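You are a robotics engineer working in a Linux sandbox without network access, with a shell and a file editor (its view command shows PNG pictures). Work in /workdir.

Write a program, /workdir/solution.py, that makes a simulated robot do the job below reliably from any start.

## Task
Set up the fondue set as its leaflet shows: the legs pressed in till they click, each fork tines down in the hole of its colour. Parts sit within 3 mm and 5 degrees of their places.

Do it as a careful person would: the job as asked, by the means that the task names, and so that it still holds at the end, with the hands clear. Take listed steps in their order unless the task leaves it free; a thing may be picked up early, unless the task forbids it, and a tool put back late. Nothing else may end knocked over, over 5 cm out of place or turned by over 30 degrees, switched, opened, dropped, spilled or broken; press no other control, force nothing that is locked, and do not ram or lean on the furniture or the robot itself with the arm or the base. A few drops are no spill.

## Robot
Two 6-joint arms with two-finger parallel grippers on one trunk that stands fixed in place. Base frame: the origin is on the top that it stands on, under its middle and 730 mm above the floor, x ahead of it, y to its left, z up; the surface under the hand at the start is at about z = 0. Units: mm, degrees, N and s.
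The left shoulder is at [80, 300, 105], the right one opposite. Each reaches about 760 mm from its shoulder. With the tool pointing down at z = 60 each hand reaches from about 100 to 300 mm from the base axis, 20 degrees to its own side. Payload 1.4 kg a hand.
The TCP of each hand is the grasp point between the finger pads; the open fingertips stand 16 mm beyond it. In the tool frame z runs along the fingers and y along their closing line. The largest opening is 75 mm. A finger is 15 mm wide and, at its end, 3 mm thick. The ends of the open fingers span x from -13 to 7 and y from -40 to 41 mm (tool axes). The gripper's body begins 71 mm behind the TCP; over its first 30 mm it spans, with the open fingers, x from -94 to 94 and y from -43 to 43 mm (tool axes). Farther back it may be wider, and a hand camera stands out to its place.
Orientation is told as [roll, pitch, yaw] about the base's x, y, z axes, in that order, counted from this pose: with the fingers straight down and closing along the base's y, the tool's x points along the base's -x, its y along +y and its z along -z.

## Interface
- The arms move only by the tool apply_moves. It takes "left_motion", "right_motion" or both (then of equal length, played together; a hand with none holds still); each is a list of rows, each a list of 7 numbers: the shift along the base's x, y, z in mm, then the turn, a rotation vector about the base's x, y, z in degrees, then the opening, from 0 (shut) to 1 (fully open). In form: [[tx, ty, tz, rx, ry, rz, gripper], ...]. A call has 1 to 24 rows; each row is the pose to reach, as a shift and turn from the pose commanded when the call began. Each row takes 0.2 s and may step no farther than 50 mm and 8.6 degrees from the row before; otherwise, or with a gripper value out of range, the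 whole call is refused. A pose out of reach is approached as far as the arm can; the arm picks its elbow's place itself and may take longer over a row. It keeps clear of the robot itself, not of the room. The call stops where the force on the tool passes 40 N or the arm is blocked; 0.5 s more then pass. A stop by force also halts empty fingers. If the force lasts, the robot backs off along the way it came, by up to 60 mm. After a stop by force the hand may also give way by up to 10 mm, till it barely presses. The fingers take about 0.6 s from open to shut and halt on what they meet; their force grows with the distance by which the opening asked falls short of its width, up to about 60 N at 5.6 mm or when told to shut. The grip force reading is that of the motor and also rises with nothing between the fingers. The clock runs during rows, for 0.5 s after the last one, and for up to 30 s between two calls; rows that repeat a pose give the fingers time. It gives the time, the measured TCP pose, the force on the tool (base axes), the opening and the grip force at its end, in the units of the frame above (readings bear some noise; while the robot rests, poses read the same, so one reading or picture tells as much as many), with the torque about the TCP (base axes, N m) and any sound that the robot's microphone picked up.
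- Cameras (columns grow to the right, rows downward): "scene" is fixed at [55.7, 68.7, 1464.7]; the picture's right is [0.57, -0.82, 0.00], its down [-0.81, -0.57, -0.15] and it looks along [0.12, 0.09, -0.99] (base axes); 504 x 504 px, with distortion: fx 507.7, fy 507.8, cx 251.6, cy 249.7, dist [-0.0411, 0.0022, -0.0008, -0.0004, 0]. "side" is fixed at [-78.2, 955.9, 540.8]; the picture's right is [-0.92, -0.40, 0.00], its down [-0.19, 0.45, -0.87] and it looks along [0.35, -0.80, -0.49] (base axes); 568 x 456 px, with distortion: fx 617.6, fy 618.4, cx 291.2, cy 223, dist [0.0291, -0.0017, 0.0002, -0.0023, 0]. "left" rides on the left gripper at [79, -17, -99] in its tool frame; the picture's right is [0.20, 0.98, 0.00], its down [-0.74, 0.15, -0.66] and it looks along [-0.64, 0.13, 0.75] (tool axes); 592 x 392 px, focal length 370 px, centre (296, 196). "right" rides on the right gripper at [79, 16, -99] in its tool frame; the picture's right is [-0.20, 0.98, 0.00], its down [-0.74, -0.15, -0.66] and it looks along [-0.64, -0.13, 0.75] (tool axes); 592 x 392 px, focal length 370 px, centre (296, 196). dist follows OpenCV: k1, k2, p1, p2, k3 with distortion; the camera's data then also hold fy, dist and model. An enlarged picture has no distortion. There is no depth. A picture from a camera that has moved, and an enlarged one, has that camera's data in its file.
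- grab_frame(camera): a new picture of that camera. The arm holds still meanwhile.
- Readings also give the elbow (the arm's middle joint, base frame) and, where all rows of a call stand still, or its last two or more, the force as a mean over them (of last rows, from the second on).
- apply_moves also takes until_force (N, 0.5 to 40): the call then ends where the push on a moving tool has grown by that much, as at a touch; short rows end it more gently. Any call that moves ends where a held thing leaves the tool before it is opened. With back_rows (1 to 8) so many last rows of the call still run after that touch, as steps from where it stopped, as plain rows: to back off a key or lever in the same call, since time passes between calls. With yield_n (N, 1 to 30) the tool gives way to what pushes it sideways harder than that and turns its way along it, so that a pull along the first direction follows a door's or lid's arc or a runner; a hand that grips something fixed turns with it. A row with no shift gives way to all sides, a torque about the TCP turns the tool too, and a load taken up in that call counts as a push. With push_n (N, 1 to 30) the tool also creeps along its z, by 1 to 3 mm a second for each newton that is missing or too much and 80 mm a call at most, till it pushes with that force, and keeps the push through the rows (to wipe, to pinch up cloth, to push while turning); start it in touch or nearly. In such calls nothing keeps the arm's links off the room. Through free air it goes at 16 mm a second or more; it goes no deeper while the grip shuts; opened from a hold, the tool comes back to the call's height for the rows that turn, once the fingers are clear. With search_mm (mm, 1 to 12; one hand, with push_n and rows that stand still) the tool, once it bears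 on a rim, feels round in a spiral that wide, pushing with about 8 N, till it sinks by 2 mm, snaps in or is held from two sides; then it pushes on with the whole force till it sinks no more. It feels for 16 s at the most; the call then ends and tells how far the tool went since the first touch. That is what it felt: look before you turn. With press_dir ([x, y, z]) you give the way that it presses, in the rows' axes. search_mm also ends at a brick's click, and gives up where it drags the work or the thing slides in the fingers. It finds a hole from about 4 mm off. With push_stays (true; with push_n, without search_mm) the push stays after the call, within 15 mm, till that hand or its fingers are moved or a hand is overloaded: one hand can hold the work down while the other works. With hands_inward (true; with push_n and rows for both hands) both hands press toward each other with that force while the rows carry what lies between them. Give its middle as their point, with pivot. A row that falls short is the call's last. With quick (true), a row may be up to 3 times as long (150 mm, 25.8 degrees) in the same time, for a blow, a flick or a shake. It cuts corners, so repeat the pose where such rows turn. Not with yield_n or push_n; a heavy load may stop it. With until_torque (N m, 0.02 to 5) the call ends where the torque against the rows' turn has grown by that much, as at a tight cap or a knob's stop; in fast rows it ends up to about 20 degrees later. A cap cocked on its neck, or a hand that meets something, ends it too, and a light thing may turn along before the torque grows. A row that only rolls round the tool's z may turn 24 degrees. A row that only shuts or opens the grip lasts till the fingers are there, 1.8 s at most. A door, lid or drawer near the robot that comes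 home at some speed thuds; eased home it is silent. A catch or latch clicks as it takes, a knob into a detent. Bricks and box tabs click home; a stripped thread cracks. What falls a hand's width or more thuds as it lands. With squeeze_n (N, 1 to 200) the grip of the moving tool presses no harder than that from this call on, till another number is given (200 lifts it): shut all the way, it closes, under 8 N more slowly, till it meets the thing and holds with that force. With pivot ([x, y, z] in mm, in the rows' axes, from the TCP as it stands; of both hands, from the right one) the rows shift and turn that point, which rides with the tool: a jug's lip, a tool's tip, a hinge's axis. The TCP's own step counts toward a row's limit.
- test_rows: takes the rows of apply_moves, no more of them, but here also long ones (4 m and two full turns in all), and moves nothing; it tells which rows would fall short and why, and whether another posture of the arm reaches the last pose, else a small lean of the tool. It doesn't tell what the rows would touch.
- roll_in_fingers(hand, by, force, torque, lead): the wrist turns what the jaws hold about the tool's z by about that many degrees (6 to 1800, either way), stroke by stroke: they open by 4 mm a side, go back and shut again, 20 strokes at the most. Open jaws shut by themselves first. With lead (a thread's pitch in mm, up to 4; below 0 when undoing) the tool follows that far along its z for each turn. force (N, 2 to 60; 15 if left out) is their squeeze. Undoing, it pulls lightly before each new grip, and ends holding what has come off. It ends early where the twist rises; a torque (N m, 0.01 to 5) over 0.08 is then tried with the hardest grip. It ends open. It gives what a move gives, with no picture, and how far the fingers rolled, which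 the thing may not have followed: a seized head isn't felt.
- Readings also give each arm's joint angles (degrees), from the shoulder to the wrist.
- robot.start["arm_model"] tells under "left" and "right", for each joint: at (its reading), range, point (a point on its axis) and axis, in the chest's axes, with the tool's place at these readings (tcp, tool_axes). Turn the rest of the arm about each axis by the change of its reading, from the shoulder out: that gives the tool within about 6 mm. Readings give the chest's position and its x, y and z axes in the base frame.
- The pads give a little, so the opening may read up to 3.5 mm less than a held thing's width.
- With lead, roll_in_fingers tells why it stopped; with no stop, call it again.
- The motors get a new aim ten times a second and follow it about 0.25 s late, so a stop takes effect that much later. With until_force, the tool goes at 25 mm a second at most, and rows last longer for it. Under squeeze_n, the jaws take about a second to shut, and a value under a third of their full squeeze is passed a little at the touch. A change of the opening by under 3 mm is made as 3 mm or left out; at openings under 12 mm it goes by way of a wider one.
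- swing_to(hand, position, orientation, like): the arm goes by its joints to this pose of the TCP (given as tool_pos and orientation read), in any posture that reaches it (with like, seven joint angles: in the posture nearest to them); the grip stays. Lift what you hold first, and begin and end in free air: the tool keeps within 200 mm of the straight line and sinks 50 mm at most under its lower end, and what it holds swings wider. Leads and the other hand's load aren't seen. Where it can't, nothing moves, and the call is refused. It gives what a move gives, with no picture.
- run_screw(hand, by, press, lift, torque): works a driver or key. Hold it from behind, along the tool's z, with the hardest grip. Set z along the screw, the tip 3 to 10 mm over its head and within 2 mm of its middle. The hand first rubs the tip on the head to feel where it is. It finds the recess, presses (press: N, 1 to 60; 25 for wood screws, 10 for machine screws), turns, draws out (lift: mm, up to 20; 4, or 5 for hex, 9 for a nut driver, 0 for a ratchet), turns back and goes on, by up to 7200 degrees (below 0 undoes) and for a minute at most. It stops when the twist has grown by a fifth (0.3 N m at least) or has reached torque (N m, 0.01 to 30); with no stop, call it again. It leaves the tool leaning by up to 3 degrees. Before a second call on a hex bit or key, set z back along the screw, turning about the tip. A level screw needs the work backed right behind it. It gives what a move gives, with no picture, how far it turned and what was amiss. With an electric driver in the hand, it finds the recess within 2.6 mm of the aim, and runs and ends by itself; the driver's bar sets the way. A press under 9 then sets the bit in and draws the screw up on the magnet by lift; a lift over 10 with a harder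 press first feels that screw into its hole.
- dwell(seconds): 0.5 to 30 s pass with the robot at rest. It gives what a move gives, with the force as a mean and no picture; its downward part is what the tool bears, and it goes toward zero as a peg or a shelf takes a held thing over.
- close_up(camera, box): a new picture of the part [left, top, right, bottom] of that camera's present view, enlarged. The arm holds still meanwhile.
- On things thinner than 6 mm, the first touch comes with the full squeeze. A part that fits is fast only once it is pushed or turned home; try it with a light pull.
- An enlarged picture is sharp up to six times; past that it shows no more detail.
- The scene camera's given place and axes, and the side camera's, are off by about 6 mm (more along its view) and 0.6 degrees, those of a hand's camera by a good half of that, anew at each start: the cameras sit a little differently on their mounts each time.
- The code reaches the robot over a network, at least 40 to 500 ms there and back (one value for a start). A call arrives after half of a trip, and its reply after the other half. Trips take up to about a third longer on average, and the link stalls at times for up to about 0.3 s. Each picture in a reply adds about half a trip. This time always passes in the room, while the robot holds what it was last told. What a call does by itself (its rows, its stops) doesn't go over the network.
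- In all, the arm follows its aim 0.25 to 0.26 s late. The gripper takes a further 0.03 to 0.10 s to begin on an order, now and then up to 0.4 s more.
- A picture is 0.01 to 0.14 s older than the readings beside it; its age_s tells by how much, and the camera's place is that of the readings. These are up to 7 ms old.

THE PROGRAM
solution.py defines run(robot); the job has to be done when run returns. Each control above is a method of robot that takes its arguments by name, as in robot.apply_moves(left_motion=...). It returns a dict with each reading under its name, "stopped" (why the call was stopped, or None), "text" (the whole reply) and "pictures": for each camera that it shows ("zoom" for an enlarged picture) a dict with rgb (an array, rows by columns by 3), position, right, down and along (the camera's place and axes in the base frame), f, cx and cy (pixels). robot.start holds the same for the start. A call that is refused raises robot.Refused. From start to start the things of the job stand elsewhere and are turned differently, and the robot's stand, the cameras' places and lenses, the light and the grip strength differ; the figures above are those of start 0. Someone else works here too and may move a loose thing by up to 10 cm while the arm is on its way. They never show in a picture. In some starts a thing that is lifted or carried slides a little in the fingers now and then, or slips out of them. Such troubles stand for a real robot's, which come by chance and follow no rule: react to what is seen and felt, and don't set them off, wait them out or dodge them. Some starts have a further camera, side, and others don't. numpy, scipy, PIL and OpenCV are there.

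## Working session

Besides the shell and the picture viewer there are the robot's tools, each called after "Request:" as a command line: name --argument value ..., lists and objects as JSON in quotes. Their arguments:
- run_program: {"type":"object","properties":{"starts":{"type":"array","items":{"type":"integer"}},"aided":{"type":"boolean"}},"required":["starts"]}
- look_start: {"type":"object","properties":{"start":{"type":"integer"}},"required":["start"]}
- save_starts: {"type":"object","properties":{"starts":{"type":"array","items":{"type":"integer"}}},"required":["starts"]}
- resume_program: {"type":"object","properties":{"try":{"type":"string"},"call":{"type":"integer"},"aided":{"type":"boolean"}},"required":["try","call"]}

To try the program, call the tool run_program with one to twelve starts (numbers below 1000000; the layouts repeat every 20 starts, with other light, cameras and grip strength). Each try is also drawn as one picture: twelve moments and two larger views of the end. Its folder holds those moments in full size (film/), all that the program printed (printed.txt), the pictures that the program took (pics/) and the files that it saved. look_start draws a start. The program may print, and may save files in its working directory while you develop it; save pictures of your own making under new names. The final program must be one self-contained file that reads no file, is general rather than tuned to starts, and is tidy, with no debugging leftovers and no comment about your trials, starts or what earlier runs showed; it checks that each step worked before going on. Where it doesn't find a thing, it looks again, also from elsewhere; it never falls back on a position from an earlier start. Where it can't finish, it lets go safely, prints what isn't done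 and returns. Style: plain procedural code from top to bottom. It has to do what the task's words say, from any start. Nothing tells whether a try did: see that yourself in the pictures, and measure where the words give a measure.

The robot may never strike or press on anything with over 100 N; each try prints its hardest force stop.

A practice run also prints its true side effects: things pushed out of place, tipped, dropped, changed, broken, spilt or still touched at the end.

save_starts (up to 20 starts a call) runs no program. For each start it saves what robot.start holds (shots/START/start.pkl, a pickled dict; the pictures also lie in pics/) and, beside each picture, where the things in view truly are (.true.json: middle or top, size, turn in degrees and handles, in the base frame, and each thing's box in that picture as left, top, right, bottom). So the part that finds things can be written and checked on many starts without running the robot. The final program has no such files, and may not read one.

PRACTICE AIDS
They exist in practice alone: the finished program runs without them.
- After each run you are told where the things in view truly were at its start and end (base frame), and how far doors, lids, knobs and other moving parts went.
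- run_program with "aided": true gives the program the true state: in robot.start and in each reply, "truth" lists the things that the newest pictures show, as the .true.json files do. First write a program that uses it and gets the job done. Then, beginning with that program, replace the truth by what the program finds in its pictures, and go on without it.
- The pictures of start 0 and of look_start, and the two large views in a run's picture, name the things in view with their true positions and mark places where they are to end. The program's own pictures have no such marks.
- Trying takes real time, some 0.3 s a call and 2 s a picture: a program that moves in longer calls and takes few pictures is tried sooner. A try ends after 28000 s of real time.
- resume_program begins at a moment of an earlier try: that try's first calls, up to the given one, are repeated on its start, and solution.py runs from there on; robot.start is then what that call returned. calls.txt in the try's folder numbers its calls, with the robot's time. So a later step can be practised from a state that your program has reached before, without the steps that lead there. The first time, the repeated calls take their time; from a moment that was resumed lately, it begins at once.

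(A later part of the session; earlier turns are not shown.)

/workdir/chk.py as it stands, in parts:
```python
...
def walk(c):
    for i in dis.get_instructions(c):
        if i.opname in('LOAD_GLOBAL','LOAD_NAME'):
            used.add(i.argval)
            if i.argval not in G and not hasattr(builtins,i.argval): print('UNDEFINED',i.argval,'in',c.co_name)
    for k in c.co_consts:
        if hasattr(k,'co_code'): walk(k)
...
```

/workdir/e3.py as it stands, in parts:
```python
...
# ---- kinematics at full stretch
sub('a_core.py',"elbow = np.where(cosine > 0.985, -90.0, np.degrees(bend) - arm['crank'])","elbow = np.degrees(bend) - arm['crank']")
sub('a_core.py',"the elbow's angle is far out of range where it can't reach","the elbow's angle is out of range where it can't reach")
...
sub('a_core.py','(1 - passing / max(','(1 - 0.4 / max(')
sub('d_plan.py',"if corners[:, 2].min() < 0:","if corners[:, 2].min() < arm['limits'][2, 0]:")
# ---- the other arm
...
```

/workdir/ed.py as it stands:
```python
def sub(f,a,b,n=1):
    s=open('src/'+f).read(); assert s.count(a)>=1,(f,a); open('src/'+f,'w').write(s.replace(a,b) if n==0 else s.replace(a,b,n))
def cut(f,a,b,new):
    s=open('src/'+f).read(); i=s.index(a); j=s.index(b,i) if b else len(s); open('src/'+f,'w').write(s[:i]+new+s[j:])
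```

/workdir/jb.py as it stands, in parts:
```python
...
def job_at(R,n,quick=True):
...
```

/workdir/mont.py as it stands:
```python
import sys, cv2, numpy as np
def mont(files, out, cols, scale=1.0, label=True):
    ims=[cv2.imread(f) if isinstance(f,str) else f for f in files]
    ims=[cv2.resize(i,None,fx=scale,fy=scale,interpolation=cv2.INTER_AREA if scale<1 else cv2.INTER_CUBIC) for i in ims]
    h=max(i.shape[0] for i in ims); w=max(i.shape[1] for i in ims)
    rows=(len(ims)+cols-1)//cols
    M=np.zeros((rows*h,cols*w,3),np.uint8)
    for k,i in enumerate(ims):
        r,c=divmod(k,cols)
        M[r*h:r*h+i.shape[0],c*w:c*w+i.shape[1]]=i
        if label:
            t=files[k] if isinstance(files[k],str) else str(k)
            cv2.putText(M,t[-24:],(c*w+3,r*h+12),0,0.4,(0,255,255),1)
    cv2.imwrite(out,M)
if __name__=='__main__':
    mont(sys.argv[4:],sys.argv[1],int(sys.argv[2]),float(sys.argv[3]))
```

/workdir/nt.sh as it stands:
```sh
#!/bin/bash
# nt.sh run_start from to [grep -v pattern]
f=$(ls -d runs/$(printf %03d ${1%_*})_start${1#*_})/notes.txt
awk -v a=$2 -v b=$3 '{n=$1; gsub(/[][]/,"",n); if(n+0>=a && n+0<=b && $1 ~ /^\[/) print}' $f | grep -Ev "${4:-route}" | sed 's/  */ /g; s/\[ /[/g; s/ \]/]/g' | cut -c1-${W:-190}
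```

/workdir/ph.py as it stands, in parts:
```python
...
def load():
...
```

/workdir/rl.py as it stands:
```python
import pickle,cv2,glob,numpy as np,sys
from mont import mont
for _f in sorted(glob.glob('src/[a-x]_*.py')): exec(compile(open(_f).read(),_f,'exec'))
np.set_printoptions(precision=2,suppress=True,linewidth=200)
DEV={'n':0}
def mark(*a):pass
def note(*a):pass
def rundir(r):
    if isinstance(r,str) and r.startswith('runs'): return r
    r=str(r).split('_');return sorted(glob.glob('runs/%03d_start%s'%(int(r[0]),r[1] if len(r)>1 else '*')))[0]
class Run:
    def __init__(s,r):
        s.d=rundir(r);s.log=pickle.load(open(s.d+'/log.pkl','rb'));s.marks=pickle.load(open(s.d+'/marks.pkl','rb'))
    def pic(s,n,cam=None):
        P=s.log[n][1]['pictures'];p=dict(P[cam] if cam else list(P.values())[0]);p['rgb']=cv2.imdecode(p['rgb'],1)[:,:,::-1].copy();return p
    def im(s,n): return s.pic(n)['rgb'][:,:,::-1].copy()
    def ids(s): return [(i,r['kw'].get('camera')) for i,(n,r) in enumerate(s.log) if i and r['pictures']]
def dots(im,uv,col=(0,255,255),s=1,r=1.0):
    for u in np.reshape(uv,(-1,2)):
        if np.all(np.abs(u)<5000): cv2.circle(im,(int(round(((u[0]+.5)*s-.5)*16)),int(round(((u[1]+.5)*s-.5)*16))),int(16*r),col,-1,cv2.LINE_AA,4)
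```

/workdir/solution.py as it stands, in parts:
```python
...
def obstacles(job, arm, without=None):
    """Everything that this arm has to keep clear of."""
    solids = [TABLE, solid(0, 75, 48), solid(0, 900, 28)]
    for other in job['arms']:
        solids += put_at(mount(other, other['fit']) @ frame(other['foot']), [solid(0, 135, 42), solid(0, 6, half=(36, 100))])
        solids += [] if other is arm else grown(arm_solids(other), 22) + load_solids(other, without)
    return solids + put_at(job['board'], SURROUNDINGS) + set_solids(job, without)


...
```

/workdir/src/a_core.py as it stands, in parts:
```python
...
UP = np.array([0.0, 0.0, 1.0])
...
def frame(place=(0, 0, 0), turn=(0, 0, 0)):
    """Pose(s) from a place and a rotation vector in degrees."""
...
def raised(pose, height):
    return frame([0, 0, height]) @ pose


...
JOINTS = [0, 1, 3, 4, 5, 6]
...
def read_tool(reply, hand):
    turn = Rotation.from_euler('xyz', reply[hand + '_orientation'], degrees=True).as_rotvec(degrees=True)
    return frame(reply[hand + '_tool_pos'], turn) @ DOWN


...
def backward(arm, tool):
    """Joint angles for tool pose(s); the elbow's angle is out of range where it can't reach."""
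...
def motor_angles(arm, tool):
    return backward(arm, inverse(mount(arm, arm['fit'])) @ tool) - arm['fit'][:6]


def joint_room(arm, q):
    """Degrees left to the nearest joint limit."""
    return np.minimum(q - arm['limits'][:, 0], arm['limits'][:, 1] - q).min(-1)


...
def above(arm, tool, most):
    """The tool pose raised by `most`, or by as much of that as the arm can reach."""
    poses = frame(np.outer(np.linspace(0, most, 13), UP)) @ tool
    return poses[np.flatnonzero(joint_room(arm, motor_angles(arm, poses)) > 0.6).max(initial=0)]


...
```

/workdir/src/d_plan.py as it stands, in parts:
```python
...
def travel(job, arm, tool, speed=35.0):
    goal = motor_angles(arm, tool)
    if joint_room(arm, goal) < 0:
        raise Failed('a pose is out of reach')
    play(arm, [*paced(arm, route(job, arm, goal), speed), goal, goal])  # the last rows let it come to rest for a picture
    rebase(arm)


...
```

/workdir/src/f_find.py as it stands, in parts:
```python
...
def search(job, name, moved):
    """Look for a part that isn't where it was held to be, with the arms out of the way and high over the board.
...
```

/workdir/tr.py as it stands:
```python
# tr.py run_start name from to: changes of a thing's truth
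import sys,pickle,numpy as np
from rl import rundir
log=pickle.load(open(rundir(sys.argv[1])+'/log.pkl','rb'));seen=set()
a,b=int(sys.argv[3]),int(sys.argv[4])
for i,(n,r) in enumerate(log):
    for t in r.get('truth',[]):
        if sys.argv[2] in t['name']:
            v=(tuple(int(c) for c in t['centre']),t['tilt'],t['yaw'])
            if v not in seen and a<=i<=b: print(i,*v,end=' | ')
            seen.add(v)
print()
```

Request:
run_program --starts '[114,119,121,94,96,98]' --aided true

```text
start 114: the program ran to its end; ended at 1285 s after 792 calls; force stops 0; side effects: none; picture: runs/029_start114/film.png
truly, at the start (base frame, mm): burner cup middle [270.0, 285.0, 24.0], turned -90.0 degrees; fuel tin middle [298.0, 201.0, 25.0], turned -153.0 degrees; burner lid middle [192.0, 117.0, 22.0], turned -98.0 degrees; pot ring middle [475.0, -55.0, 16.0], turned -90.0 degrees; fondue pot middle [378.0, 439.0, 41.0], turned -165.0 degrees; fondue fork middle [311.0, -69.0, 27.0], turned -90.0 degrees; fondue fork middle [311.0, 15.0, 27.0], turned -90.0 degrees; fondue fork middle [311.0, -111.0, 27.0], turned -90.0 degrees; fondue fork middle [311.0, -27.0, 27.0], turned -90.0 degrees; stand leg middle [235.0, 480.0, 60.0], turned -90.0 degrees; stand leg middle [235.0, 430.0, 60.0], turned -90.0 degrees; stand leg middle [235.0, 380.0, 60.0], turned -90.0 degrees; teal t-shirt middle [388.0, -261.0, 32.0], its own corners (two of the hem, then the upper outer ends) [[309.0, -265.0, 1.0], [381.0, -257.0, 1.0], [437.0, -359.0, 1.0], [333.0, -184.0, 1.0]], the middle of its top edge [472.0, -283.0, 5.0], 20% lying open; lid middle [665.0, -230.0, 167.0], turned -90.0 degrees; lid middle [665.0, -380.0, 167.0], turned -90.0 degrees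; red napkin middle [365.0, 698.0, 17.0], its own corners [[344.0, 802.0, 1.0], [272.0, 685.0, 5.0], [356.0, 554.0, 26.0], [467.0, 754.0, 1.0]], 35% lying open
truly, at the end (base frame, mm): burner cup middle [429.0, 214.0, 42.0], turned -96.0 degrees; fuel tin middle [431.0, 214.0, 47.0], turned -145.0 degrees; burner lid middle [430.0, 215.0, 64.0], turned -50.0 degrees; pot ring middle [430.0, 215.0, 116.0], turned -63.0 degrees; fondue pot middle [431.0, 215.0, 146.0], turned 92.0 degrees; fondue fork middle [487.0, 99.0, 121.0], turned 89.0 degrees; fondue fork middle [451.0, 99.0, 121.0], turned 88.0 degrees; fondue fork middle [415.0, 99.0, 121.0], turned 88.0 degrees; fondue fork middle [378.0, 99.0, 121.0], turned 86.0 degrees; stand leg middle [401.0, 165.0, 76.0], turned -158.0 degrees; stand leg middle [401.0, 265.0, 76.0], turned -124.0 degrees; stand leg middle [488.0, 215.0, 76.0], turned -119.0 degrees; teal t-shirt middle [388.0, -261.0, 32.0], its own corners (two of the hem, then the upper outer ends) [[309.0, -265.0, 1.0], [381.0, -257.0, 1.0], [437.0, -359.0, 1.0], [333.0, -184.0, 1.0]], the middle of its top edge [472.0, -283.0, 5.0], 20% lying open; grey work board middle [370.0, 190.0, 16.0], turned -90.0 degrees; fondue base middle [434.0, 190.0, 45.0], turned -90.0 degrees; lid middle [665.0, -230.0, 167.0], turned -90.0 degrees
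ok cup 89 181.2; ok tin 126 234.8; ok lid 162 288.1; ok leg 1 196 337.9; ok leg 2 228 382.8; ok leg 3 258 427.5; ok ring 310 511.6; ok pot 398 663.6; ok red fork 482 785.9; ok yellow fork 582 944.4; ok green fork 686 1108.2; ok blue fork 791 1269.4; The fondue set is set up.

start 119: the program ran to its end; ended at 1510 s after 734 calls; force stops 0; side effects: none; picture: runs/029_start119/film.png
truly, at the start (base frame, mm): burner cup middle [270.0, 285.0, 24.0], turned -90.0 degrees; fuel tin middle [266.0, 178.0, 25.0], turned 85.0 degrees; burner lid middle [179.0, 97.0, 20.0], turned 16.0 degrees; pot ring middle [495.0, -98.0, 16.0], turned -87.0 degrees; fondue pot middle [381.0, 431.0, 41.0], turned 77.0 degrees; fondue fork middle [311.0, -69.0, 27.0], turned -90.0 degrees; fondue fork middle [311.0, 15.0, 27.0], turned -90.0 degrees; fondue fork middle [311.0, -111.0, 27.0], turned -90.0 degrees; fondue fork middle [311.0, -27.0, 27.0], turned -90.0 degrees; stand leg middle [235.0, 480.0, 60.0], turned -90.0 degrees; stand leg middle [235.0, 430.0, 60.0], turned -90.0 degrees; stand leg middle [235.0, 380.0, 60.0], turned -90.0 degrees; teal t-shirt middle [388.0, -261.0, 32.0], its own corners (two of the hem, then the upper outer ends) [[309.0, -265.0, 1.0], [381.0, -257.0, 1.0], [437.0, -359.0, 1.0], [333.0, -184.0, 1.0]], the middle of its top edge [472.0, -283.0, 5.0], 20% lying open; grey work board middle [370.0, 190.0, 16.0], turned -90.0 degrees; fondue base middle [434.0, 190.0, 45.0], turned -90.0 degrees; fondue set leaflet middle [645.0, 190.0, 133.0], turned -90.0 degrees
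truly, at the end (base frame, mm): burner cup middle [431.0, 216.0, 42.0], turned -96.0 degrees; fuel tin middle [430.0, 215.0, 47.0], turned 107.0 degrees; burner lid middle [430.0, 215.0, 64.0], turned 70.0 degrees; pot ring middle [430.0, 214.0, 116.0], turned -58.0 degrees; fondue pot middle [430.0, 216.0, 146.0], turned 90.0 degrees; fondue fork middle [487.0, 99.0, 121.0], turned 94.0 degrees; fondue fork middle [451.0, 99.0, 121.0], turned 89.0 degrees; fondue fork middle [415.0, 98.0, 121.0], turned 92.0 degrees; fondue fork middle [378.0, 98.0, 121.0], turned 89.0 degrees; stand leg middle [401.0, 165.0, 76.0], turned -162.0 degrees; stand leg middle [401.0, 265.0, 76.0], turned -122.0 degrees; stand leg middle [488.0, 215.0, 76.0], turned -128.0 degrees; teal t-shirt middle [388.0, -261.0, 32.0], its own corners (two of the hem, then the upper outer ends) [[309.0, -265.0, 1.0], [381.0, -257.0, 1.0], [437.0, -359.0, 1.0], [333.0, -184.0, 1.0]], the middle of its top edge [472.0, -283.0, 5.0], 20% lying open; grey work board middle [370.0, 190.0, 16.0], turned -90.0 degrees; fondue base middle [434.0, 190.0, 45.0], turned -90.0 degrees; fondue set leaflet middle [645.0, 190.0, 133.0], turned -90.0 degrees
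ok cup 88 216.3; ok tin 128 288.2; ok lid 165 357.5; ok leg 1 195 414.8; ok leg 2 227 471.6; ok leg 3 257 528.2; ok ring 307 631.1; ok pot 353 730.8; ok red fork 457 920.1; ok yellow fork 519 1056.5; ok green fork 628 1273.0; blue fork: the arm was stopped on its way
ok blue fork 733 1486.2; The fondue set is set up.

start 121: the program ran to its end; ended at 1348 s after 794 calls; force stops 0; side effects: none; picture: runs/029_start121/film.png
truly, at the start (base frame, mm): burner cup middle [293.0, -94.0, 24.0], turned 178.0 degrees; fuel tin middle [148.0, -270.0, 15.0], turned -175.0 degrees; burner lid middle [157.0, -349.0, 15.0], turned -95.0 degrees; pot ring middle [475.0, -405.0, 16.0], turned -90.0 degrees; fondue pot middle [400.0, 86.0, 41.0], turned 17.0 degrees; fondue fork middle [311.0, -419.0, 27.0], turned -90.0 degrees; fondue fork middle [311.0, -335.0, 27.0], turned -90.0 degrees; fondue fork middle [311.0, -461.0, 27.0], turned -90.0 degrees; fondue fork middle [311.0, -377.0, 27.0], turned -90.0 degrees; stand leg middle [235.0, 130.0, 60.0], turned -90.0 degrees; stand leg middle [235.0, 80.0, 60.0], turned -90.0 degrees; stand leg middle [235.0, 30.0, 60.0], turned -90.0 degrees; red napkin middle [365.0, 348.0, 17.0], its own corners [[344.0, 452.0, 1.0], [272.0, 335.0, 5.0], [356.0, 204.0, 26.0], [467.0, 404.0, 1.0]], 35% lying open; fondue base middle [434.0, -160.0, 45.0], turned -90.0 degrees; grey work board middle [370.0, -160.0, 16.0], turned -90.0 degrees; fondue set leaflet middle [649.0, -201.0, 133.0], turned -90.0 degrees
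truly, at the end (base frame, mm): burner cup middle [430.0, -135.0, 42.0], turned 144.0 degrees; fuel tin middle [430.0, -135.0, 47.0], turned -63.0 degrees; burner lid middle [430.0, -134.0, 64.0], turned 69.0 degrees; pot ring middle [428.0, -135.0, 116.0], turned -32.0 degrees; fondue pot middle [428.0, -134.0, 146.0], turned 91.0 degrees; fondue fork middle [487.0, -251.0, 121.0], turned 90.0 degrees; fondue fork middle [451.0, -251.0, 121.0], turned 89.0 degrees; fondue fork middle [414.0, -251.0, 121.0], turned 89.0 degrees; fondue fork middle [379.0, -251.0, 121.0], turned 85.0 degrees; stand leg middle [401.0, -85.0, 76.0], turned -139.0 degrees; stand leg middle [401.0, -185.0, 76.0], turned -129.0 degrees; stand leg middle [488.0, -135.0, 76.0], turned -133.0 degrees; red napkin middle [365.0, 348.0, 17.0], its own corners [[344.0, 452.0, 1.0], [272.0, 335.0, 5.0], [356.0, 204.0, 26.0], [467.0, 404.0, 1.0]], 35% lying open; grey work board middle [370.0, -160.0, 16.0], turned -90.0 degrees; fondue base middle [434.0, -160.0, 45.0], turned -90.0 degrees; teal t-shirt middle [388.0, -611.0, 32.0], its own corners (two of the hem, then the upper outer ends) [[309.0, -615.0, 1.0], [381.0, -607.0, 1.0], [437.0, -709.0, 1.0], [333.0, -534.0, 1.0]], the middle of its top edge [472.0, -633.0, 5.0], 20% lying open
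ok cup 121 256.2; ok tin 165 329.2; ok lid 203 393.0; ok leg 1 234 439.1; ok leg 2 273 504.5; ok leg 3 303 550.0; ok ring 345 610.1; pot: the arm was stopped on its way
ok pot 396 705.1; ok red fork 485 836.5; ok yellow fork 590 1008.3; ok green fork 679 1147.1; ok blue fork 793 1329.5; The fondue set is set up.

start 94: the program ran to its end; ended at 1305 s after 746 calls; force stops 0; side effects: none; picture: runs/029_start94/film.png
truly, at the start (base frame, mm): burner cup middle [270.0, 285.0, 24.0], turned -90.0 degrees; fuel tin middle [298.0, 201.0, 25.0], turned -153.0 degrees; burner lid middle [192.0, 117.0, 22.0], turned -98.0 degrees; pot ring middle [475.0, -55.0, 16.0], turned -90.0 degrees; fondue pot middle [378.0, 439.0, 41.0], turned -165.0 degrees; fondue fork middle [311.0, -69.0, 27.0], turned -90.0 degrees; fondue fork middle [311.0, 15.0, 27.0], turned -90.0 degrees; fondue fork middle [311.0, -111.0, 27.0], turned -90.0 degrees; fondue fork middle [311.0, -27.0, 27.0], turned -90.0 degrees; stand leg middle [235.0, 480.0, 60.0], turned -90.0 degrees; stand leg middle [235.0, 430.0, 60.0], turned -90.0 degrees; stand leg middle [235.0, 380.0, 60.0], turned -90.0 degrees; teal t-shirt middle [388.0, -261.0, 32.0], its own corners (two of the hem, then the upper outer ends) [[309.0, -265.0, 1.0], [381.0, -257.0, 1.0], [437.0, -359.0, 1.0], [333.0, -184.0, 1.0]], the middle of its top edge [472.0, -283.0, 5.0], 20% lying open; lid middle [665.0, -230.0, 167.0], turned -90.0 degrees; lid middle [665.0, -380.0, 167.0], turned -90.0 degrees; red napkin middle [365.0, 698.0, 17.0], its own corners [[344.0, 802.0, 1.0], [272.0, 685.0, 5.0], [356.0, 554.0, 26.0], [467.0, 754.0, 1.0]], 35% lying open
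truly, at the end (base frame, mm): burner cup middle [429.0, 214.0, 42.0], turned -97.0 degrees; fuel tin middle [428.0, 214.0, 47.0], turned -148.0 degrees; burner lid middle [429.0, 214.0, 64.0], turned -50.0 degrees; pot ring middle [430.0, 215.0, 116.0], turned -69.0 degrees; fondue pot middle [431.0, 214.0, 146.0], turned 91.0 degrees; fondue fork middle [486.0, 97.0, 121.0], turned 92.0 degrees; fondue fork middle [450.0, 98.0, 121.0], turned 87.0 degrees; fondue fork middle [414.0, 98.0, 121.0], turned 95.0 degrees; fondue fork middle [378.0, 99.0, 121.0], turned 92.0 degrees; stand leg middle [488.0, 215.0, 76.0], turned -152.0 degrees; stand leg middle [401.0, 165.0, 76.0], turned -143.0 degrees; stand leg middle [401.0, 265.0, 76.0], turned -114.0 degrees; teal t-shirt middle [388.0, -261.0, 32.0], its own corners (two of the hem, then the upper outer ends) [[309.0, -265.0, 1.0], [381.0, -257.0, 1.0], [437.0, -359.0, 1.0], [333.0, -184.0, 1.0]], the middle of its top edge [472.0, -283.0, 5.0], 20% lying open; grey work board middle [370.0, 190.0, 16.0], turned -90.0 degrees; fondue base middle [434.0, 190.0, 45.0], turned -90.0 degrees; lid middle [665.0, -230.0, 167.0], turned -90.0 degrees
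ok cup 99 213.9; ok tin 136 268.8; ok lid 172 324.5; ok leg 1 203 373.4; ok leg 2 234 418.5; ok leg 3 265 466.2; ring: the ring is no longer where it was
ok ring 347 620.6; ok pot 394 707.0; ok red fork 466 819.8; ok yellow fork 577 1006.3; ok green fork 657 1144.0; ok blue fork 745 1287.4; The fondue set is set up.

start 96: the program ran to its end; ended at 1603 s after 986 calls; force stops 0; side effects: none; picture: runs/029_start96/film.png
truly, at the start (base frame, mm): burner cup middle [297.0, 382.0, 24.0], turned -11.0 degrees; fuel tin middle [275.0, 251.0, 25.0], turned 88.0 degrees; burner lid middle [153.0, 167.0, 15.0], turned 99.0 degrees; pot ring middle [475.0, 45.0, 16.0], turned -90.0 degrees; fondue pot middle [354.0, 526.0, 41.0], turned 111.0 degrees; fondue fork middle [311.0, 31.0, 27.0], turned -90.0 degrees; fondue fork middle [311.0, 115.0, 27.0], turned -90.0 degrees; fondue fork middle [311.0, -11.0, 27.0], turned -90.0 degrees; fondue fork middle [311.0, 73.0, 27.0], turned -90.0 degrees; stand leg middle [235.0, 580.0, 60.0], turned -90.0 degrees; stand leg middle [235.0, 530.0, 60.0], turned -90.0 degrees; stand leg middle [235.0, 480.0, 60.0], turned -90.0 degrees; fondue base middle [434.0, 290.0, 45.0], turned -90.0 degrees; grey work board middle [370.0, 290.0, 16.0], turned -90.0 degrees; teal t-shirt middle [388.0, -161.0, 32.0], its own corners (two of the hem, then the upper outer ends) [[309.0, -165.0, 1.0], [381.0, -157.0, 1.0], [437.0, -259.0, 1.0], [333.0, -84.0, 1.0]], the middle of its top edge [472.0, -183.0, 5.0], 20% lying open; fondue set leaflet middle [645.0, 290.0, 133.0], turned -90.0 degrees
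truly, at the end (base frame, mm): burner cup middle [429.0, 315.0, 42.0], turned -30.0 degrees; fuel tin middle [431.0, 315.0, 47.0], turned 174.0 degrees; burner lid middle [430.0, 315.0, 64.0], turned 142.0 degrees; pot ring middle [429.0, 315.0, 116.0], turned -52.0 degrees; fondue pot middle [431.0, 315.0, 146.0], turned 90.0 degrees; fondue fork middle [487.0, 197.0, 121.0], turned 93.0 degrees; fondue fork middle [450.0, 199.0, 121.0], turned 95.0 degrees; fondue fork middle [414.0, 198.0, 121.0], turned 85.0 degrees; fondue fork middle [378.0, 199.0, 121.0], turned 86.0 degrees; stand leg middle [401.0, 265.0, 76.0], turned -161.0 degrees; stand leg middle [488.0, 315.0, 76.0], turned -139.0 degrees; stand leg middle [401.0, 365.0, 76.0], turned -120.0 degrees; grey work board middle [370.0, 290.0, 16.0], turned -90.0 degrees; fondue base middle [434.0, 290.0, 45.0], turned -90.0 degrees; teal t-shirt middle [388.0, -161.0, 32.0], its own corners (two of the hem, then the upper outer ends) [[309.0, -165.0, 1.0], [381.0, -157.0, 1.0], [437.0, -259.0, 1.0], [333.0, -84.0, 1.0]], the middle of its top edge [472.0, -183.0, 5.0], 20% lying open; fondue set leaflet middle [645.0, 290.0, 133.0], turned -90.0 degrees
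ok cup 97 213.7; ok tin 134 268.9; lid: the lid doesn't go down
ok lid 191 361.3; ok leg 1 225 412.6; ok leg 2 256 457.7; ok leg 3 288 505.4; ok ring 337 586.9; ok pot 383 672.7; ok red fork 689 1108.0; ok yellow fork 788 1271.0; ok green fork 879 1418.1; ok blue fork 985 1586.8; The fondue set is set up.

start 98: the program ran to its end; ended at 1545 s after 741 calls; force stops 0; side effects: none; picture: runs/029_start98/film.png
truly, at the start (base frame, mm): burner cup middle [259.0, 159.0, 24.0], turned 61.0 degrees; fuel tin middle [273.0, 265.0, 25.0], turned -96.0 degrees; burner lid middle [175.0, 84.0, 20.0], turned -4.0 degrees; pot ring middle [475.0, -5.0, 16.0], turned -90.0 degrees; fondue pot middle [345.0, 485.0, 41.0], turned 109.0 degrees; fondue fork middle [311.0, -19.0, 27.0], turned -90.0 degrees; fondue fork middle [311.0, 65.0, 27.0], turned -90.0 degrees; fondue fork middle [311.0, -61.0, 27.0], turned -90.0 degrees; fondue fork middle [311.0, 23.0, 27.0], turned -90.0 degrees; stand leg middle [235.0, 530.0, 60.0], turned -90.0 degrees; stand leg middle [235.0, 480.0, 60.0], turned -90.0 degrees; stand leg middle [235.0, 430.0, 60.0], turned -90.0 degrees; fondue base middle [434.0, 240.0, 45.0], turned -90.0 degrees; grey work board middle [370.0, 240.0, 16.0], turned -90.0 degrees; teal t-shirt middle [388.0, -211.0, 32.0], its own corners (two of the hem, then the upper outer ends) [[309.0, -215.0, 1.0], [381.0, -207.0, 1.0], [437.0, -309.0, 1.0], [333.0, -134.0, 1.0]], the middle of its top edge [472.0, -233.0, 5.0], 20% lying open; fondue set leaflet middle [645.0, 240.0, 133.0], turned -90.0 degrees
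truly, at the end (base frame, mm): burner cup middle [430.0, 265.0, 42.0], turned 83.0 degrees; fuel tin middle [431.0, 266.0, 47.0], turned -91.0 degrees; burner lid middle [431.0, 265.0, 64.0], turned 70.0 degrees; pot ring middle [430.0, 266.0, 116.0], turned -56.0 degrees; fondue pot middle [431.0, 266.0, 146.0], turned 89.0 degrees; fondue fork middle [487.0, 149.0, 121.0], turned 86.0 degrees; fondue fork middle [450.0, 149.0, 121.0], turned 93.0 degrees; fondue fork middle [414.0, 149.0, 121.0], turned 87.0 degrees; fondue fork middle [378.0, 149.0, 121.0], turned 90.0 degrees; stand leg middle [401.0, 215.0, 76.0], turned -158.0 degrees; stand leg middle [401.0, 315.0, 76.0], turned -136.0 degrees; stand leg middle [488.0, 265.0, 76.0], turned -134.0 degrees; grey work board middle [370.0, 240.0, 16.0], turned -90.0 degrees; teal t-shirt middle [388.0, -211.0, 32.0], its own corners (two of the hem, then the upper outer ends) [[309.0, -215.0, 1.0], [381.0, -207.0, 1.0], [437.0, -309.0, 1.0], [333.0, -134.0, 1.0]], the middle of its top edge [472.0, -233.0, 5.0], 20% lying open; fondue base middle [434.0, 240.0, 45.0], turned -90.0 degrees; fondue set leaflet middle [645.0, 240.0, 133.0], turned -90.0 degrees
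ok cup 89 224.6; ok tin 130 299.6; ok lid 166 371.0; ok leg 1 197 432.8; ok leg 2 231 496.9; ok leg 3 261 555.5; ok ring 302 632.2; ok pot 369 789.4; ok red fork 467 976.1; ok yellow fork 552 1152.0; ok green fork 642 1332.2; ok blue fork 740 1524.4; The fondue set is set up.
```

```bash
cd /workdir && for r in 119 121 94; do echo == $r; f=runs/029_start$r/notes.txt; n=$(grep FAILED $f | head -1 | sed 's/^\[\([0-9]*\)\].*/\1/'); W=330 ./nt.sh 29_$r $((n-6)) $((n+1)) 'route|evidence|viewp'; done; echo; W=120 ./nt.sh 29_96 383 690 'route|play|bring|evidence|viewp|base|held|pushed|part' | awk '{printf "%s; ", $0} END {print ""}' | cut -c1-3000
```

```text
== 119
[717] play left 6 1468.50 at [332.67 102.7 201.25] lag [-0.39 0.32 -0.06] F [0.8, -1.2, 1.9] w 0.00 37.00 
[719] base 0.85 [-1.03 0.64 0.41 0.21 0.14 0.15]
[719] part blue fork 1 0.59 0.90 [-0.42 -0.12 -0.46 0.11 -2.54 0.23] [383.37 101.98 31.56]
[719] stays? -0.46 [0.58 -0.17]
[720] play right 4 1473.20 at [402.73 -10.15 195.13] lag [0.75 -0.14 0.29] F [1.9, -0.1, 1.2] w 75.00 0.10 
[723] play right 16 1477.70 at [304.37 -29.71 272.53] lag [89.05 36.92 28.88] F [3.0, 1.2, 3.8] w 75.00 0.00 right hand out of reach, approached as far as the arm can: row 7 (row 7: the arm would meet the other arm; short by 13.0 mm and 4.0 degrees)
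[723] FAILED blue fork the arm was stopped on its way
[724] play right 17 1482.10 at [262.89 -295.76 204.96] lag [1.34 0.8 -0.53] F [1.4, 0.3, 1.0] w 75.00 0.00 
== 121
[384] play right 5 688.10 at [445.76 -171.66 177.05] lag [-0.35 -0.54 0.] F [5.6, 1.2, 0.2] w 6.50 55.70 
[384] bring 5 [0.35 0.49 5.02 -0.03 0.01 0.]
[385] play right 5 689.80 at [445.74 -171.76 170.23] lag [-0.4 -0.65 2.29] F [5.5, 0.9, 3.3] w 6.50 55.90 
[385] bring -4 [0.05 0.49 -1.94 -0.14 0.34 0.01]
[387] play right 2 691.20 at [444.98 -169.02 170.74] lag [-1.2 2.05 2.89] F [-1.1, 0.4, -0.4] w 27.60 0.10 
[388] play right 10 693.90 at [458.07 -165.19 214.37] lag [11.66 5.72 5.59] F [-8.8, -1.2, -8.2] w 27.60 0.00 
[389] play right 14 695.50 at [408.03 -183.58 244.49] lag [72.22 14.55 9.67] F [3.9, 2.4, 2.2] w 27.60 0.00 right hand out of reach, approached as far as the arm can: row 3 (row 3: joint 4 at its end (1 is at the shoulder); short by 10.0 mm and 1.0 degrees)
[389] FAILED pot the arm was stopped on its way
[390] play right 3 696.80 at [403.96 -184.41 247.05] lag [-4.06 -0.79 -3.76] F [-3.2, -0.1, -5.0] w 27.60 0.10 
== 94
[269] play left 24 476.50 at [478.86 -17.01 116.73] lag [0.37 -0.06 -0.48] F [-0.4, -0.5, 1.0] w 25.60 0.00 
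[270] play left 1 477.40 at [478.86 -17.01 116.63] lag [0.37 -0.06 -0.58] F [0.7, -0.3, 0.6] w 25.60 0.10 
[272] part ring 2 0.59 0.59 [-0.76 -2.55 2.03 0.18 0.17 0.] [477.25 -56.11 12.03]
[272] in place? ring [44.32 -272.67 -97.97] [0.19 0.15 -0.]
[272] grasp ring [33, 17] 0.97 0.98
[273] play left 24 485.40 at [493.33 -10.04 89.84] lag [-0.24 0.63 -1.29] F [3.5, -2.1, 1.0] w 29.40 0.00 
[275] part ring 1 0.37 0.25 [5.24 13.87 -8.33 0.56 0.04 -0.] [482.51 -42.16 3.7]
[275] FAILED ring the ring is no longer where it was
[276] play left 8 489.90 at [400.14 -57.41 88.53] lag [2.21 -1.71 0.12] F [-4.2, 7.1, -2.2] w 29.40 0.10 

[383] in place? pot [1.05 -1.29 -1.04] [-0.23 -0.16 -0.25]; [389] in place? red fork [-172.04 -171.24 -92.81] [1.03 -89.4 -1.59]; [389] grasp red fork [1, 0] 0.66 0.94; [400] place red fork 2 0.94 [500.8 199.94 32. -0. -0. -179.55]; [440] stays? -7.72 [0.61 -0.08]; [444] stays? -7.81 [0.61 -0.08]; [448] stays? -7.04 [0.61 -0.08]; [452] stays? -7.79 [0.61 -0.08]; [456] stays? -7.92 [0.61 -0.08]; [460] stays? -7.10 [0.61 -0.08]; [464] stays? -7.11 [0.61 -0.08]; [468] stays? -7.75 [0.61 -0.08]; [472] stays? -7.68 [0.61 -0.08]; [476] stays? -7.79 [0.61 -0.08]; [480] stays? -7.14 [0.61 -0.08]; [484] stays? -7.49 [0.61 -0.08]; [488] stays? -0.09 [0.61 -0.08]; [496] in place? red fork [3.08 1.7 -1.93] [0.56 0.83 -0.]; [496] grasp red fork [1, 0] 0.94 0.94; [507] place red fork 2 0.94 [500.8 199.94 32. -0. -0. -179.55]; [545] stays? -7.78 [0.67 -0.08]; [549] stays? -7.78 [0.67 -0.08]; [553] stays? -7.68 [0.67 -0.08]; [557] stays? -7.72 [0.67 -0.08]; [561] stays? -7.70 [0.67 -0.08]; [565] stays? -7.84 [0.67 -0.08]; [569] stays? -7.67 [0.67 -0.08]; [573] stays? -7.72 [0.67 -0.08]; [577] stays? -7.69 [0.67 -0.08]; [581] stays? -7.68 [0.67 -0.08]; [585] stays? -7.75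 [0.67 -0.08]; [589] stays? -7.29 [0.67 -0.08]; [593] stays? -7.53 [0.67 -0.08]; [597] stays? 0.98 [0.67 -0.08]; [604] in place? red fork [3.37 0.74 -1.33] [0.15 -0.97 0.]; [604] grasp red fork [1, 0] 0.94 0.94; [615] place red fork 2 0.94 [500.8 199.94 32. -0. -0. -179.55]; [649] stays? -7.80 [0.67 -0.08]; [653] stays? -7.02 [0.67 -0.08]; [657] stays? -6.96 [0.67 -0.08]; [661] stays? -7.00 [0.67 -0.08]; [665] stays? -6.96 [0.67 -0.08]; [669] stays? -6.94 [0.67 -0.08]; [673] stays? -6.82 [0.67 -0.08]; [677] stays? -6.81 [0.67 -0.08]; [681] stays? 0.08 [0.67 -0.08]; [689] in place? red fork [2.67 -1.03 -1.87] [0.09 -0.27 -0.]; 
```

```bash
cd /workdir && python3 tr.py 29_94 ring 260 300 | head; python3 - <<'E'
from jb import *
for r,ns in (('29_94',(273,274,276)),('29_121',(385,387,388,389))):
    R=Run(r)
    for n in ns:
        k,x=R.log[n]; h='left' if r=='29_94' else 'right'
        print(r,n,k,x[h+'_joint angles'],x[h+'_tool_pos'])
R=Run('29_94');j=job_at(R,275);print(j['arms'][0]['crank'],j['arms'][0]['limits'][2])
E
python3 show.py 29_94 2 1 272 275
```

```text
274 (479, -25, 16) 0 -90.0 | 
29_94 273 apply_moves [35.5, 61.5, 0.0, 20.5, 76.9, 93.7, 6.3] [496.4, -4.6, 84.7]
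29_94 274 dwell [35.5, 61.5, 0.0, 20.8, 76.8, 93.6, 6.3] [496.0, -4.2, 83.4]
29_94 276 apply_moves [52.9, 43.7, 0.0, 56.0, 62.0, 119.5, 25.8] [405.9, -49.9, 84.2]
29_121 385 apply_moves [13.7, 26.0, 0.0, 61.1, 72.4, 72.3, -31.3] [466.9, -170.9, 177.2]
29_121 387 apply_moves [13.7, 26.1, 0.0, 60.9, 72.5, 71.4, -31.1] [466.1, -168.2, 177.8]
29_121 388 apply_moves [13.8, 31.8, 0.0, 41.7, 82.7, 71.3, -31.1] [478.7, -164.6, 222.4]
29_121 389 apply_moves [11.7, 20.2, 0.0, 51.9, 84.5, 69.1, -28.8] [428.6, -183.3, 252.5]
-13.747199787280636 [ 19.75 175.  ]
[272, 275]
```

View /workdir/v/a.png

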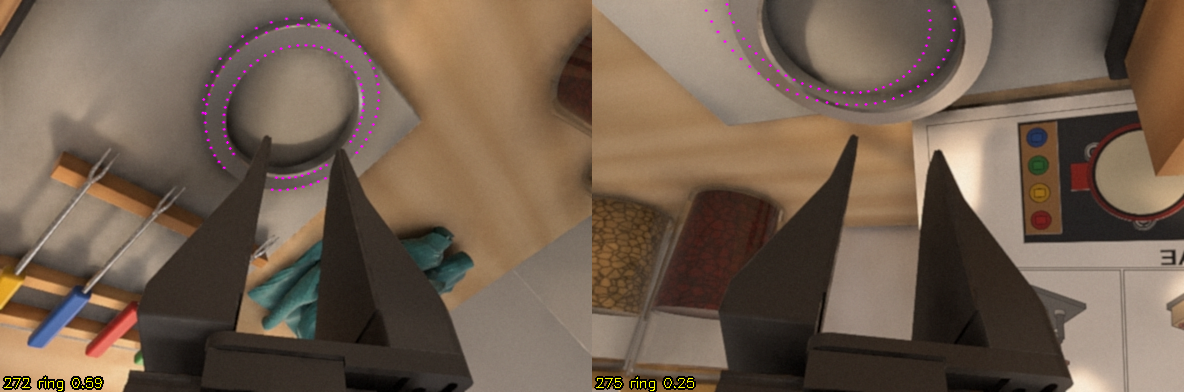

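```bash
cd /workdir && python3 - <<'E'
from jb import *
R=Run('29_121');j=job_at(R,388);a=j['arms'][0];print(a['limits'].T)
for n in (385,387,388,389,390):
    x=R.log[n][1];t=read_tool(x,'right');print(n,backward(a,t),np.array(x['right_joint angles'])[JOINTS])
print(np.round(R.log[388][1]['kw']['right_motion'],1)[:,:6])
print(R.log[388][1]['text'][:300])
E
grep -h "out of reach" runs/02[0-9]_*/notes.txt | sed 's/.*out of reach, approached as far as the arm can: //' | cut -c1-110 | sed 's/row [0-9]*//g; s/short by.*//' | sort | uniq -c | sort -rn | head
```

```text
[[-148.    -88.     19.77  -88.      2.   -118.  ]
 [ 173.    118.    175.     88.    178.    118.  ]]
385 [ 13.77  26.02  61.1   72.4   72.39 -31.24] [ 13.7  26.   61.1  72.4  72.3 -31.3]
387 [ 13.74  26.08  60.99  72.46  71.37 -31.05] [ 13.7  26.1  60.9  72.5  71.4 -31.1]
388 [ 13.79  31.93  41.59  82.78  71.33 -31.03] [ 13.8  31.8  41.7  82.7  71.3 -31.1]
389 [ 11.68  20.25  51.84  84.53  69.03 -28.87] [ 11.7  20.2  51.9  84.5  69.1 -28.8]
390 [ 11.7   19.29  52.54  84.64  69.08 -28.81] [ 11.7  19.3  52.6  84.6  69.1 -28.8]
[[-0.  -0.   3.  -0.  -0.  -0. ]
 [-0.  -0.   8.7 -0.  -0.  -0. ]
 [-0.1 -0.  14.1 -0.  -0.  -0. ]
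 [-0.1 -0.  19.1 -0.  -0.  -0. ]
 [-0.1 -0.  23.9 -0.  -0.  -0. ]
 [-0.2 -0.  28.4 -0.  -0.  -0. ]
 [-0.2 -0.1 32.6 -0.  -0.  -0. ]
 [-0.2 -0.1 36.5 -0.  -0.  -0. ]
 [-0.2 -0.1 40.2 -0.  -0.  -0. ]
 [-0.3 -0.1 41.9 -0.  -0.  -0. ]]
clock: 693.9
left_tool_pos: [263.7, 299.6, 210.2]
left_orientation: [0.2, -14.0, -0.4]
left_contact_force: [0.5, -0.4, 0.1]
left_moment: [-0.04, 0.02, -0.03]
left_width: 74.9
left_grasp_force: 0.0
left_joint angles: [0.3, -14.5, 0.0, 96.6, 83.9, 90.2, -0.1]
left_elbow: [14.0, 300.0, 361.0]
right_too
     21  (: joint 4 at its end (1 is at the shoulder); 
      2  (: the arm would meet the other arm; 
      1 [675] FAILED green fork a straight move is out of reach
      1  (: joint 6 at its end (1 is at the shoulder); 
```

```bash
cd /workdir && python3 - <<'E'
from rl import *
import re
for d in sorted(glob.glob('runs/02[0-9]_*')):
    try: notes=open(d+'/notes.txt').read().split('\n')
    except: continue
    hits=[(i,l) for i,l in enumerate(notes) if 'joint 4 at its end' in l]
    if not hits: continue
    R=Run(d)
    for i,l in hits:
        n=int(re.match(r'\[(\d+)',l).group(1));h=l.split()[2];x=R.log[n][1]
        prev=[p for p in notes[:i] if ' play '+h in p][-1]
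        print(d[5:],n,h,x[h+'_joint angles'][4],re.search(r'row \d+ ',l).group(0),'of',l.split()[3],'prevlag',re.search(r'lag (\[.*?\])',prev).group(1),notes[i+1][6:50])
E
```

```text
020_start81 330 right 85.1 row 4  of 12 prevlag [6.16 2.65 3.07] FAILED pot the arm was stopped on its way
025_start121 165 right 84.1 row 3  of 3 prevlag [10.65  1.32  0.95] FAILED lid the arm was stopped on its way
025_start121 166 right 84.1 row 2  of 3 prevlag [ 4.55  0.72 -4.34] FAILED lid the arm was stopped on its way
025_start121 167 right 84.2 row 2  of 3 prevlag [ 0.25  0.02 -7.54] FAILED lid the arm was stopped on its way
025_start121 168 right 84.2 row 2  of 3 prevlag [ 0.25  0.12 -7.84] FAILED lid the arm was stopped on its way
025_start121 169 right 84.2 row 2  of 3 prevlag [-1.65 -0.38 -6.94] FAILED lid the arm was stopped on its way
025_start121 170 right 84.2 row 2  of 3 prevlag [-0.15 -0.28 -6.74] FAILED lid the arm was stopped on its way
025_start121 171 right 84.3 row 2  of 3 prevlag [ 0.15  0.02 -8.24] FAILED lid the arm was stopped on its way
025_start121 172 right 84.3 row 2  of 3 prevlag [-1.55  0.12 -6.64] FAILED lid the arm was stopped on its way
025_start121 173 right 84.3 row 2  of 3 prevlag [-1.45 -0.68 -7.54] FAILED lid the arm was stopped on its way
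025_start121 175 right 84.4 row 1  of 3 prevlag [-2.48 -0.29 -2.27] FAILED lid the arm was stopped on its way
025_start121 177 right 84.4 row 1  of 2 prevlag [ 0.82 -0.19 -1.57] FAILED lid the arm was stopped on its way
025_start121 179 right 84.5 row 1  of 2 prevlag [-1.98  0.01 -2.87] FAILED lid the arm was stopped on its way
025_start121 181 right 84.5 row 1  of 2 prevlag [ 0.02  0.11 -1.07] FAILED lid the arm was stopped on its way
025_start121 183 right 84.6 row 1  of 2 prevlag [-1.68  0.91 -2.07] FAILED lid the arm was stopped on its way
025_start121 185 right 84.6 row 1  of 2 prevlag [-1.58 -1.09 -2.17] FAILED lid the arm was stopped on its way
026_start121 240 right 84.0 row 3  of 24 prevlag [ 8.53  2.71 -0.36] FAILED ring the arm was stopped on its way
026_start121 241 right 84.0 row 2  of 3 prevlag [438.3  231.89  -5.16] play right 3 461.70 at [ 440.59 -263.79  203
026_start121 242 right 84.1 row 2  of 3 prevlag [ 0.83  0.3  -7.26] route 593.23 ends [68.   55.78] tried 0
026_start122 253 left 86.1 row 6  of 24 prevlag [ 5.06 -5.3   0.81] FAILED ring the arm was stopped on its way
029_start121 389 right 84.5 row 3  of 14 prevlag [11.66  5.72  5.59] FAILED pot the arm was stopped on its way
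```

```bash
cd /workdir && python3 - <<'E'
from rl import *
for r in ('20_81','25_121','26_121','29_121','26_122','29_114','29_119','29_94','29_96','29_98'):
    R=Run(r)
    for i,k,d in R.marks:
        if k=='arm':
            h=d['hand'];q=np.array([x[h+'_joint angles'] for _,x in R.log if h+'_joint angles' in x])[:,JOINTS]
            print(r,h,'fit',d['fit'][:6].round(1),'max j4',q[:,3].max(),'min elbow',q[:,2].min(),'j6',q[:,5].min(),q[:,5].max())
E
```

```text
20_81 left fit [-1.   0.1  0.2  1.4 -0.5 -1.6] max j4 84.3 min elbow 41.7 j6 -104.0 111.4
20_81 right fit [1.3 0.  0.3 4.3 2.7 3. ] max j4 85.1 min elbow 40.3 j6 -106.2 113.2
25_121 left fit [ 0.5  0.1  1.   0.9 -0.2 -0.9] max j4 84.5 min elbow 38.9 j6 -104.7 106.0
25_121 right fit [0.4 0.1 0.3 4.2 2.7 2.5] max j4 87.1 min elbow 53.4 j6 -107.6 110.6
26_121 left fit [ 0.3 -0.   1.2  0.9 -0.2 -0.8] max j4 84.6 min elbow 40.1 j6 -104.3 106.0
26_121 right fit [0.8 0.2 0.1 4.2 2.7 2.6] max j4 87.3 min elbow 28.8 j6 -107.3 112.2
29_121 left fit [ 0.5 -0.   1.1  1.  -0.1 -0.9] max j4 84.8 min elbow 40.5 j6 -104.2 110.0
29_121 right fit [0.5 0.2 0.2 4.1 2.8 2.6] max j4 85.1 min elbow 38.6 j6 -107.8 112.1
26_122 right fit [ 0.4 -0.1  0.4  1.1 -0.7  1.9] max j4 86.1 min elbow 28.5 j6 -112.1 105.1
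26_122 left fit [-0.5  0.2 -0.1  2.8  0.6 -4.9] max j4 87.8 min elbow 36.3 j6 -112.1 113.4
29_114 right fit [ 1.8 -0.   0.3 -4.7  0.2  2.3] max j4 84.5 min elbow 22.9 j6 -110.4 104.4
29_114 left fit [-1.   0.2 -0.2 -2.9  0.3  1.9] max j4 84.4 min elbow 23.5 j6 -112.0 112.2
29_119 right fit [-0.3  0.5  0.2  2.2  0.5 -2.2] max j4 84.4 min elbow 29.7 j6 -113.2 108.8
29_119 left fit [-0.2  0.2  0.7  2.9 -2.7  3.9] max j4 84.2 min elbow 17.8 j6 -114.1 112.8
29_94 right fit [ 0.4  0.3 -0.5 -4.6 -0.   2.6] max j4 84.3 min elbow 50.3 j6 -113.4 103.5
29_94 left fit [ 0.4  0.  -0.2 -2.8  0.3  2.1] max j4 85.3 min elbow 18.6 j6 -112.7 113.2
29_96 right fit [-0.3  0.4  0.2  2.  -1.8  1. ] max j4 84.4 min elbow 23.4 j6 -110.6 110.7
29_96 left fit [-1.  -0.   0.7 -2.2 -0.7  0.5] max j4 84.5 min elbow 37.7 j6 -112.7 113.9
29_98 right fit [-0.1  0.1  0.5 -2.7 -0.1 -1.1] max j4 85.2 min elbow 23.6 j6 -113.1 106.1
29_98 left fit [ 0.   0.2  0.4  2.5  0.4 -0.2] max j4 87.1 min elbow 24.7 j6 -109.1 112.3
```

```bash
cd /workdir && python3 - <<'E'
from ed import *
sub('a_core.py','''    """The tool pose raised by `most`, or by as much of that as the arm can reach."""
    poses = frame(np.outer(np.linspace(0, most, 13), UP)) @ tool
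    return poses[np.flatnonzero(joint_room(arm, motor_angles(arm, poses)) > 0.6).max(initial=0)]
''','''    """The tool pose raised by `most`, or by as much of that as the arm can reach; the last quarter only with reach to spare."""
    heights = np.linspace(0, most, 13)
    poses = frame(np.outer(heights + 10 * (heights > 0.8 * most), UP)) @ tool
    return raised(tool, heights[np.flatnonzero(joint_room(arm, motor_angles(arm, poses)) > 0.6).max(initial=0)])
''')
sub('d_plan.py',"""goal, goal])  # the last rows let it come to rest for a picture""","""goal, goal])  # the last rows let it come to rest""")
E
grep -n "job\['base'\] *=\|job\['board'\] *=\|base=" src/*.py | cut -c1-160
python3 - <<'E'
from rl import *
import collections
c=collections.Counter()
for d in sorted(glob.glob('runs/0[12][0-9]_*')):
    try: log=pickle.load(open(d+'/log.pkl','rb'))
    except: continue
    P=set()
    for k,r in log:
        for t in r.get('truth') or []:
            if isinstance(t,dict) and t.get('name')=='fondue base': P.add(tuple(t['middle']))
    if P: c[int(np.ptp(np.array(list(P)),axis=0).max())]+=1
print(c)
E
cat chk.py
```

```text
src/f_find.py:216:    job = dict(robot=robot, arms=arms, base=base, board=base, views=views, things={}, stands=[],
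import dis,builtins,sys
code=compile(open('solution.py').read(),'solution.py','exec');G={};exec(code,G);used=set()
def walk(c):
    for i in dis.get_instructions(c):
        if i.opname in('LOAD_GLOBAL','LOAD_NAME'):
            used.add(i.argval)
            if i.argval not in G and not hasattr(builtins,i.argval): print('UNDEFINED',i.argval,'in',c.co_name)
    for k in c.co_consts:
        if hasattr(k,'co_code'): walk(k)
walk(code)
print('unused:',[k for k in G if k not in used and not k.startswith('__')])Traceback (most recent call last):
  File "<stdin>", line 10, in <module>
KeyError: 'middle'
```

```bash
cd /workdir && cat tr.py | head -20; python3 - <<'E'
from rl import *
R=Run('29_94');print([t for t in R.log[0][1]['truth']][:1])
E
```

```text
# tr.py run_start name from to: changes of a thing's truth
import sys,pickle,numpy as np
from rl import rundir
log=pickle.load(open(rundir(sys.argv[1])+'/log.pkl','rb'));seen=set()
a,b=int(sys.argv[3]),int(sys.argv[4])
for i,(n,r) in enumerate(log):
    for t in r.get('truth',[]):
        if sys.argv[2] in t['name']:
            v=(tuple(int(c) for c in t['centre']),t['tilt'],t['yaw'])
            if v not in seen and a<=i<=b: print(i,*v,end=' | ')
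            seen.add(v)
print()
[{'name': 'burner cup', 'centre': [270.0, 285.0, 24.0], 'size': [52.0, 52.0, 28.0], 'yaw': -90.0, 'tilt': 0, 'foot_top_z': [10.0, 38.0]}]
```

```bash
cd /workdir && python3 - <<'E'
from rl import *
import collections
c=collections.Counter()
for d in sorted(glob.glob('runs/0[12][0-9]_*')):
    try: log=pickle.load(open(d+'/log.pkl','rb'))
    except: continue
    P=set()
    for k,r in log:
        for t in r.get('truth') or []:
            if t['name']=='fondue base': P.add(tuple(t['centre']))
    if P: c[int(np.ptp(np.array(list(P)),axis=0).max())]+=1
print(c)
E
grep -n "job\['board'\]" src/*.py | wc -l; grep -n "# dbg" src/[a-x]_*.py | grep -v "note(\|mark(" | cut -c1-170
```

```text
Counter({0: 99, 1: 2})
9
src/b_vision.py:255:    view['id'] = DEV['n']  # dbg
src/e_look.py:215:    pose = job['things'].get(name)  # dbg
src/f_find.py:12:        views[-1]['id'] = DEV['n']  # dbg
src/g_steps.py:181:    side(job, job['things'][name][:3, 3] + [0, 0, PARTS[name]['entry']])  # dbg
src/g_steps.py:226:        side(job, place[:3, 3] + [0, 0, part['entry']])  # dbg
src/h_job.py:88:        DEV['job'] = job  # dbg
src/h_job.py:92:            print('ok', name, DEV['n'], job['arms'][0]['reply']['clock'], end='; ')  # dbg
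```

```bash
cd /workdir && sed -i "s/job\['board'\]/job['base']/g; s/base=base, board=base, /base=base, /" src/[a-x]_*.py && cat > fin.sh <<'E'
#!/bin/bash
cd /workdir; cat src/[a-x]_*.py | grep -v '# dbg$' > solution.py && python3 -m py_compile solution.py && wc -l solution.py && python3 chk.py
python3 - <<'P'
import ast
t=ast.parse(open('solution.py').read())
for f in t.body:
    if isinstance(f,ast.FunctionDef):
        st={n.id for n in ast.walk(f) if isinstance(n,ast.Name) and isinstance(n.ctx,ast.Store)}|{a.arg for a in f.args.args}
        ld={n.id for n in ast.walk(f) if isinstance(n,ast.Name) and isinstance(n.ctx,ast.Load)}
        if st-ld-{'_'}: print('unused in',f.name,st-ld-{'_'})
print('longest line',max(len(l) for l in open('solution.py')), sum(len(l)>131 for l in open('solution.py')))
P
E
chmod +x fin.sh; ./fin.sh; grep -n "note(\|mark(\|DEV" solution.py; head -12 solution.py; grep -n "'id'\|'tool'\|'angles'\|'seen'\|'lifted'" solution.py | wc -l
```

```text
1701 solution.py
unused: ['run']
unused in base_shape {'eye'}
unused in part_in {'quality'}
unused in check_grip {'match'}
longest line 136 6
from functools import partial
from itertools import product

import cv2
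import numpy as np
from scipy.ndimage import map_coordinates
from scipy.optimize import least_squares
from scipy.spatial.transform import Rotation

# ------------------------------------------------------------------ geometry

DOWN = np.diag([-1.0, 1.0, -1.0, 1.0])
7
```

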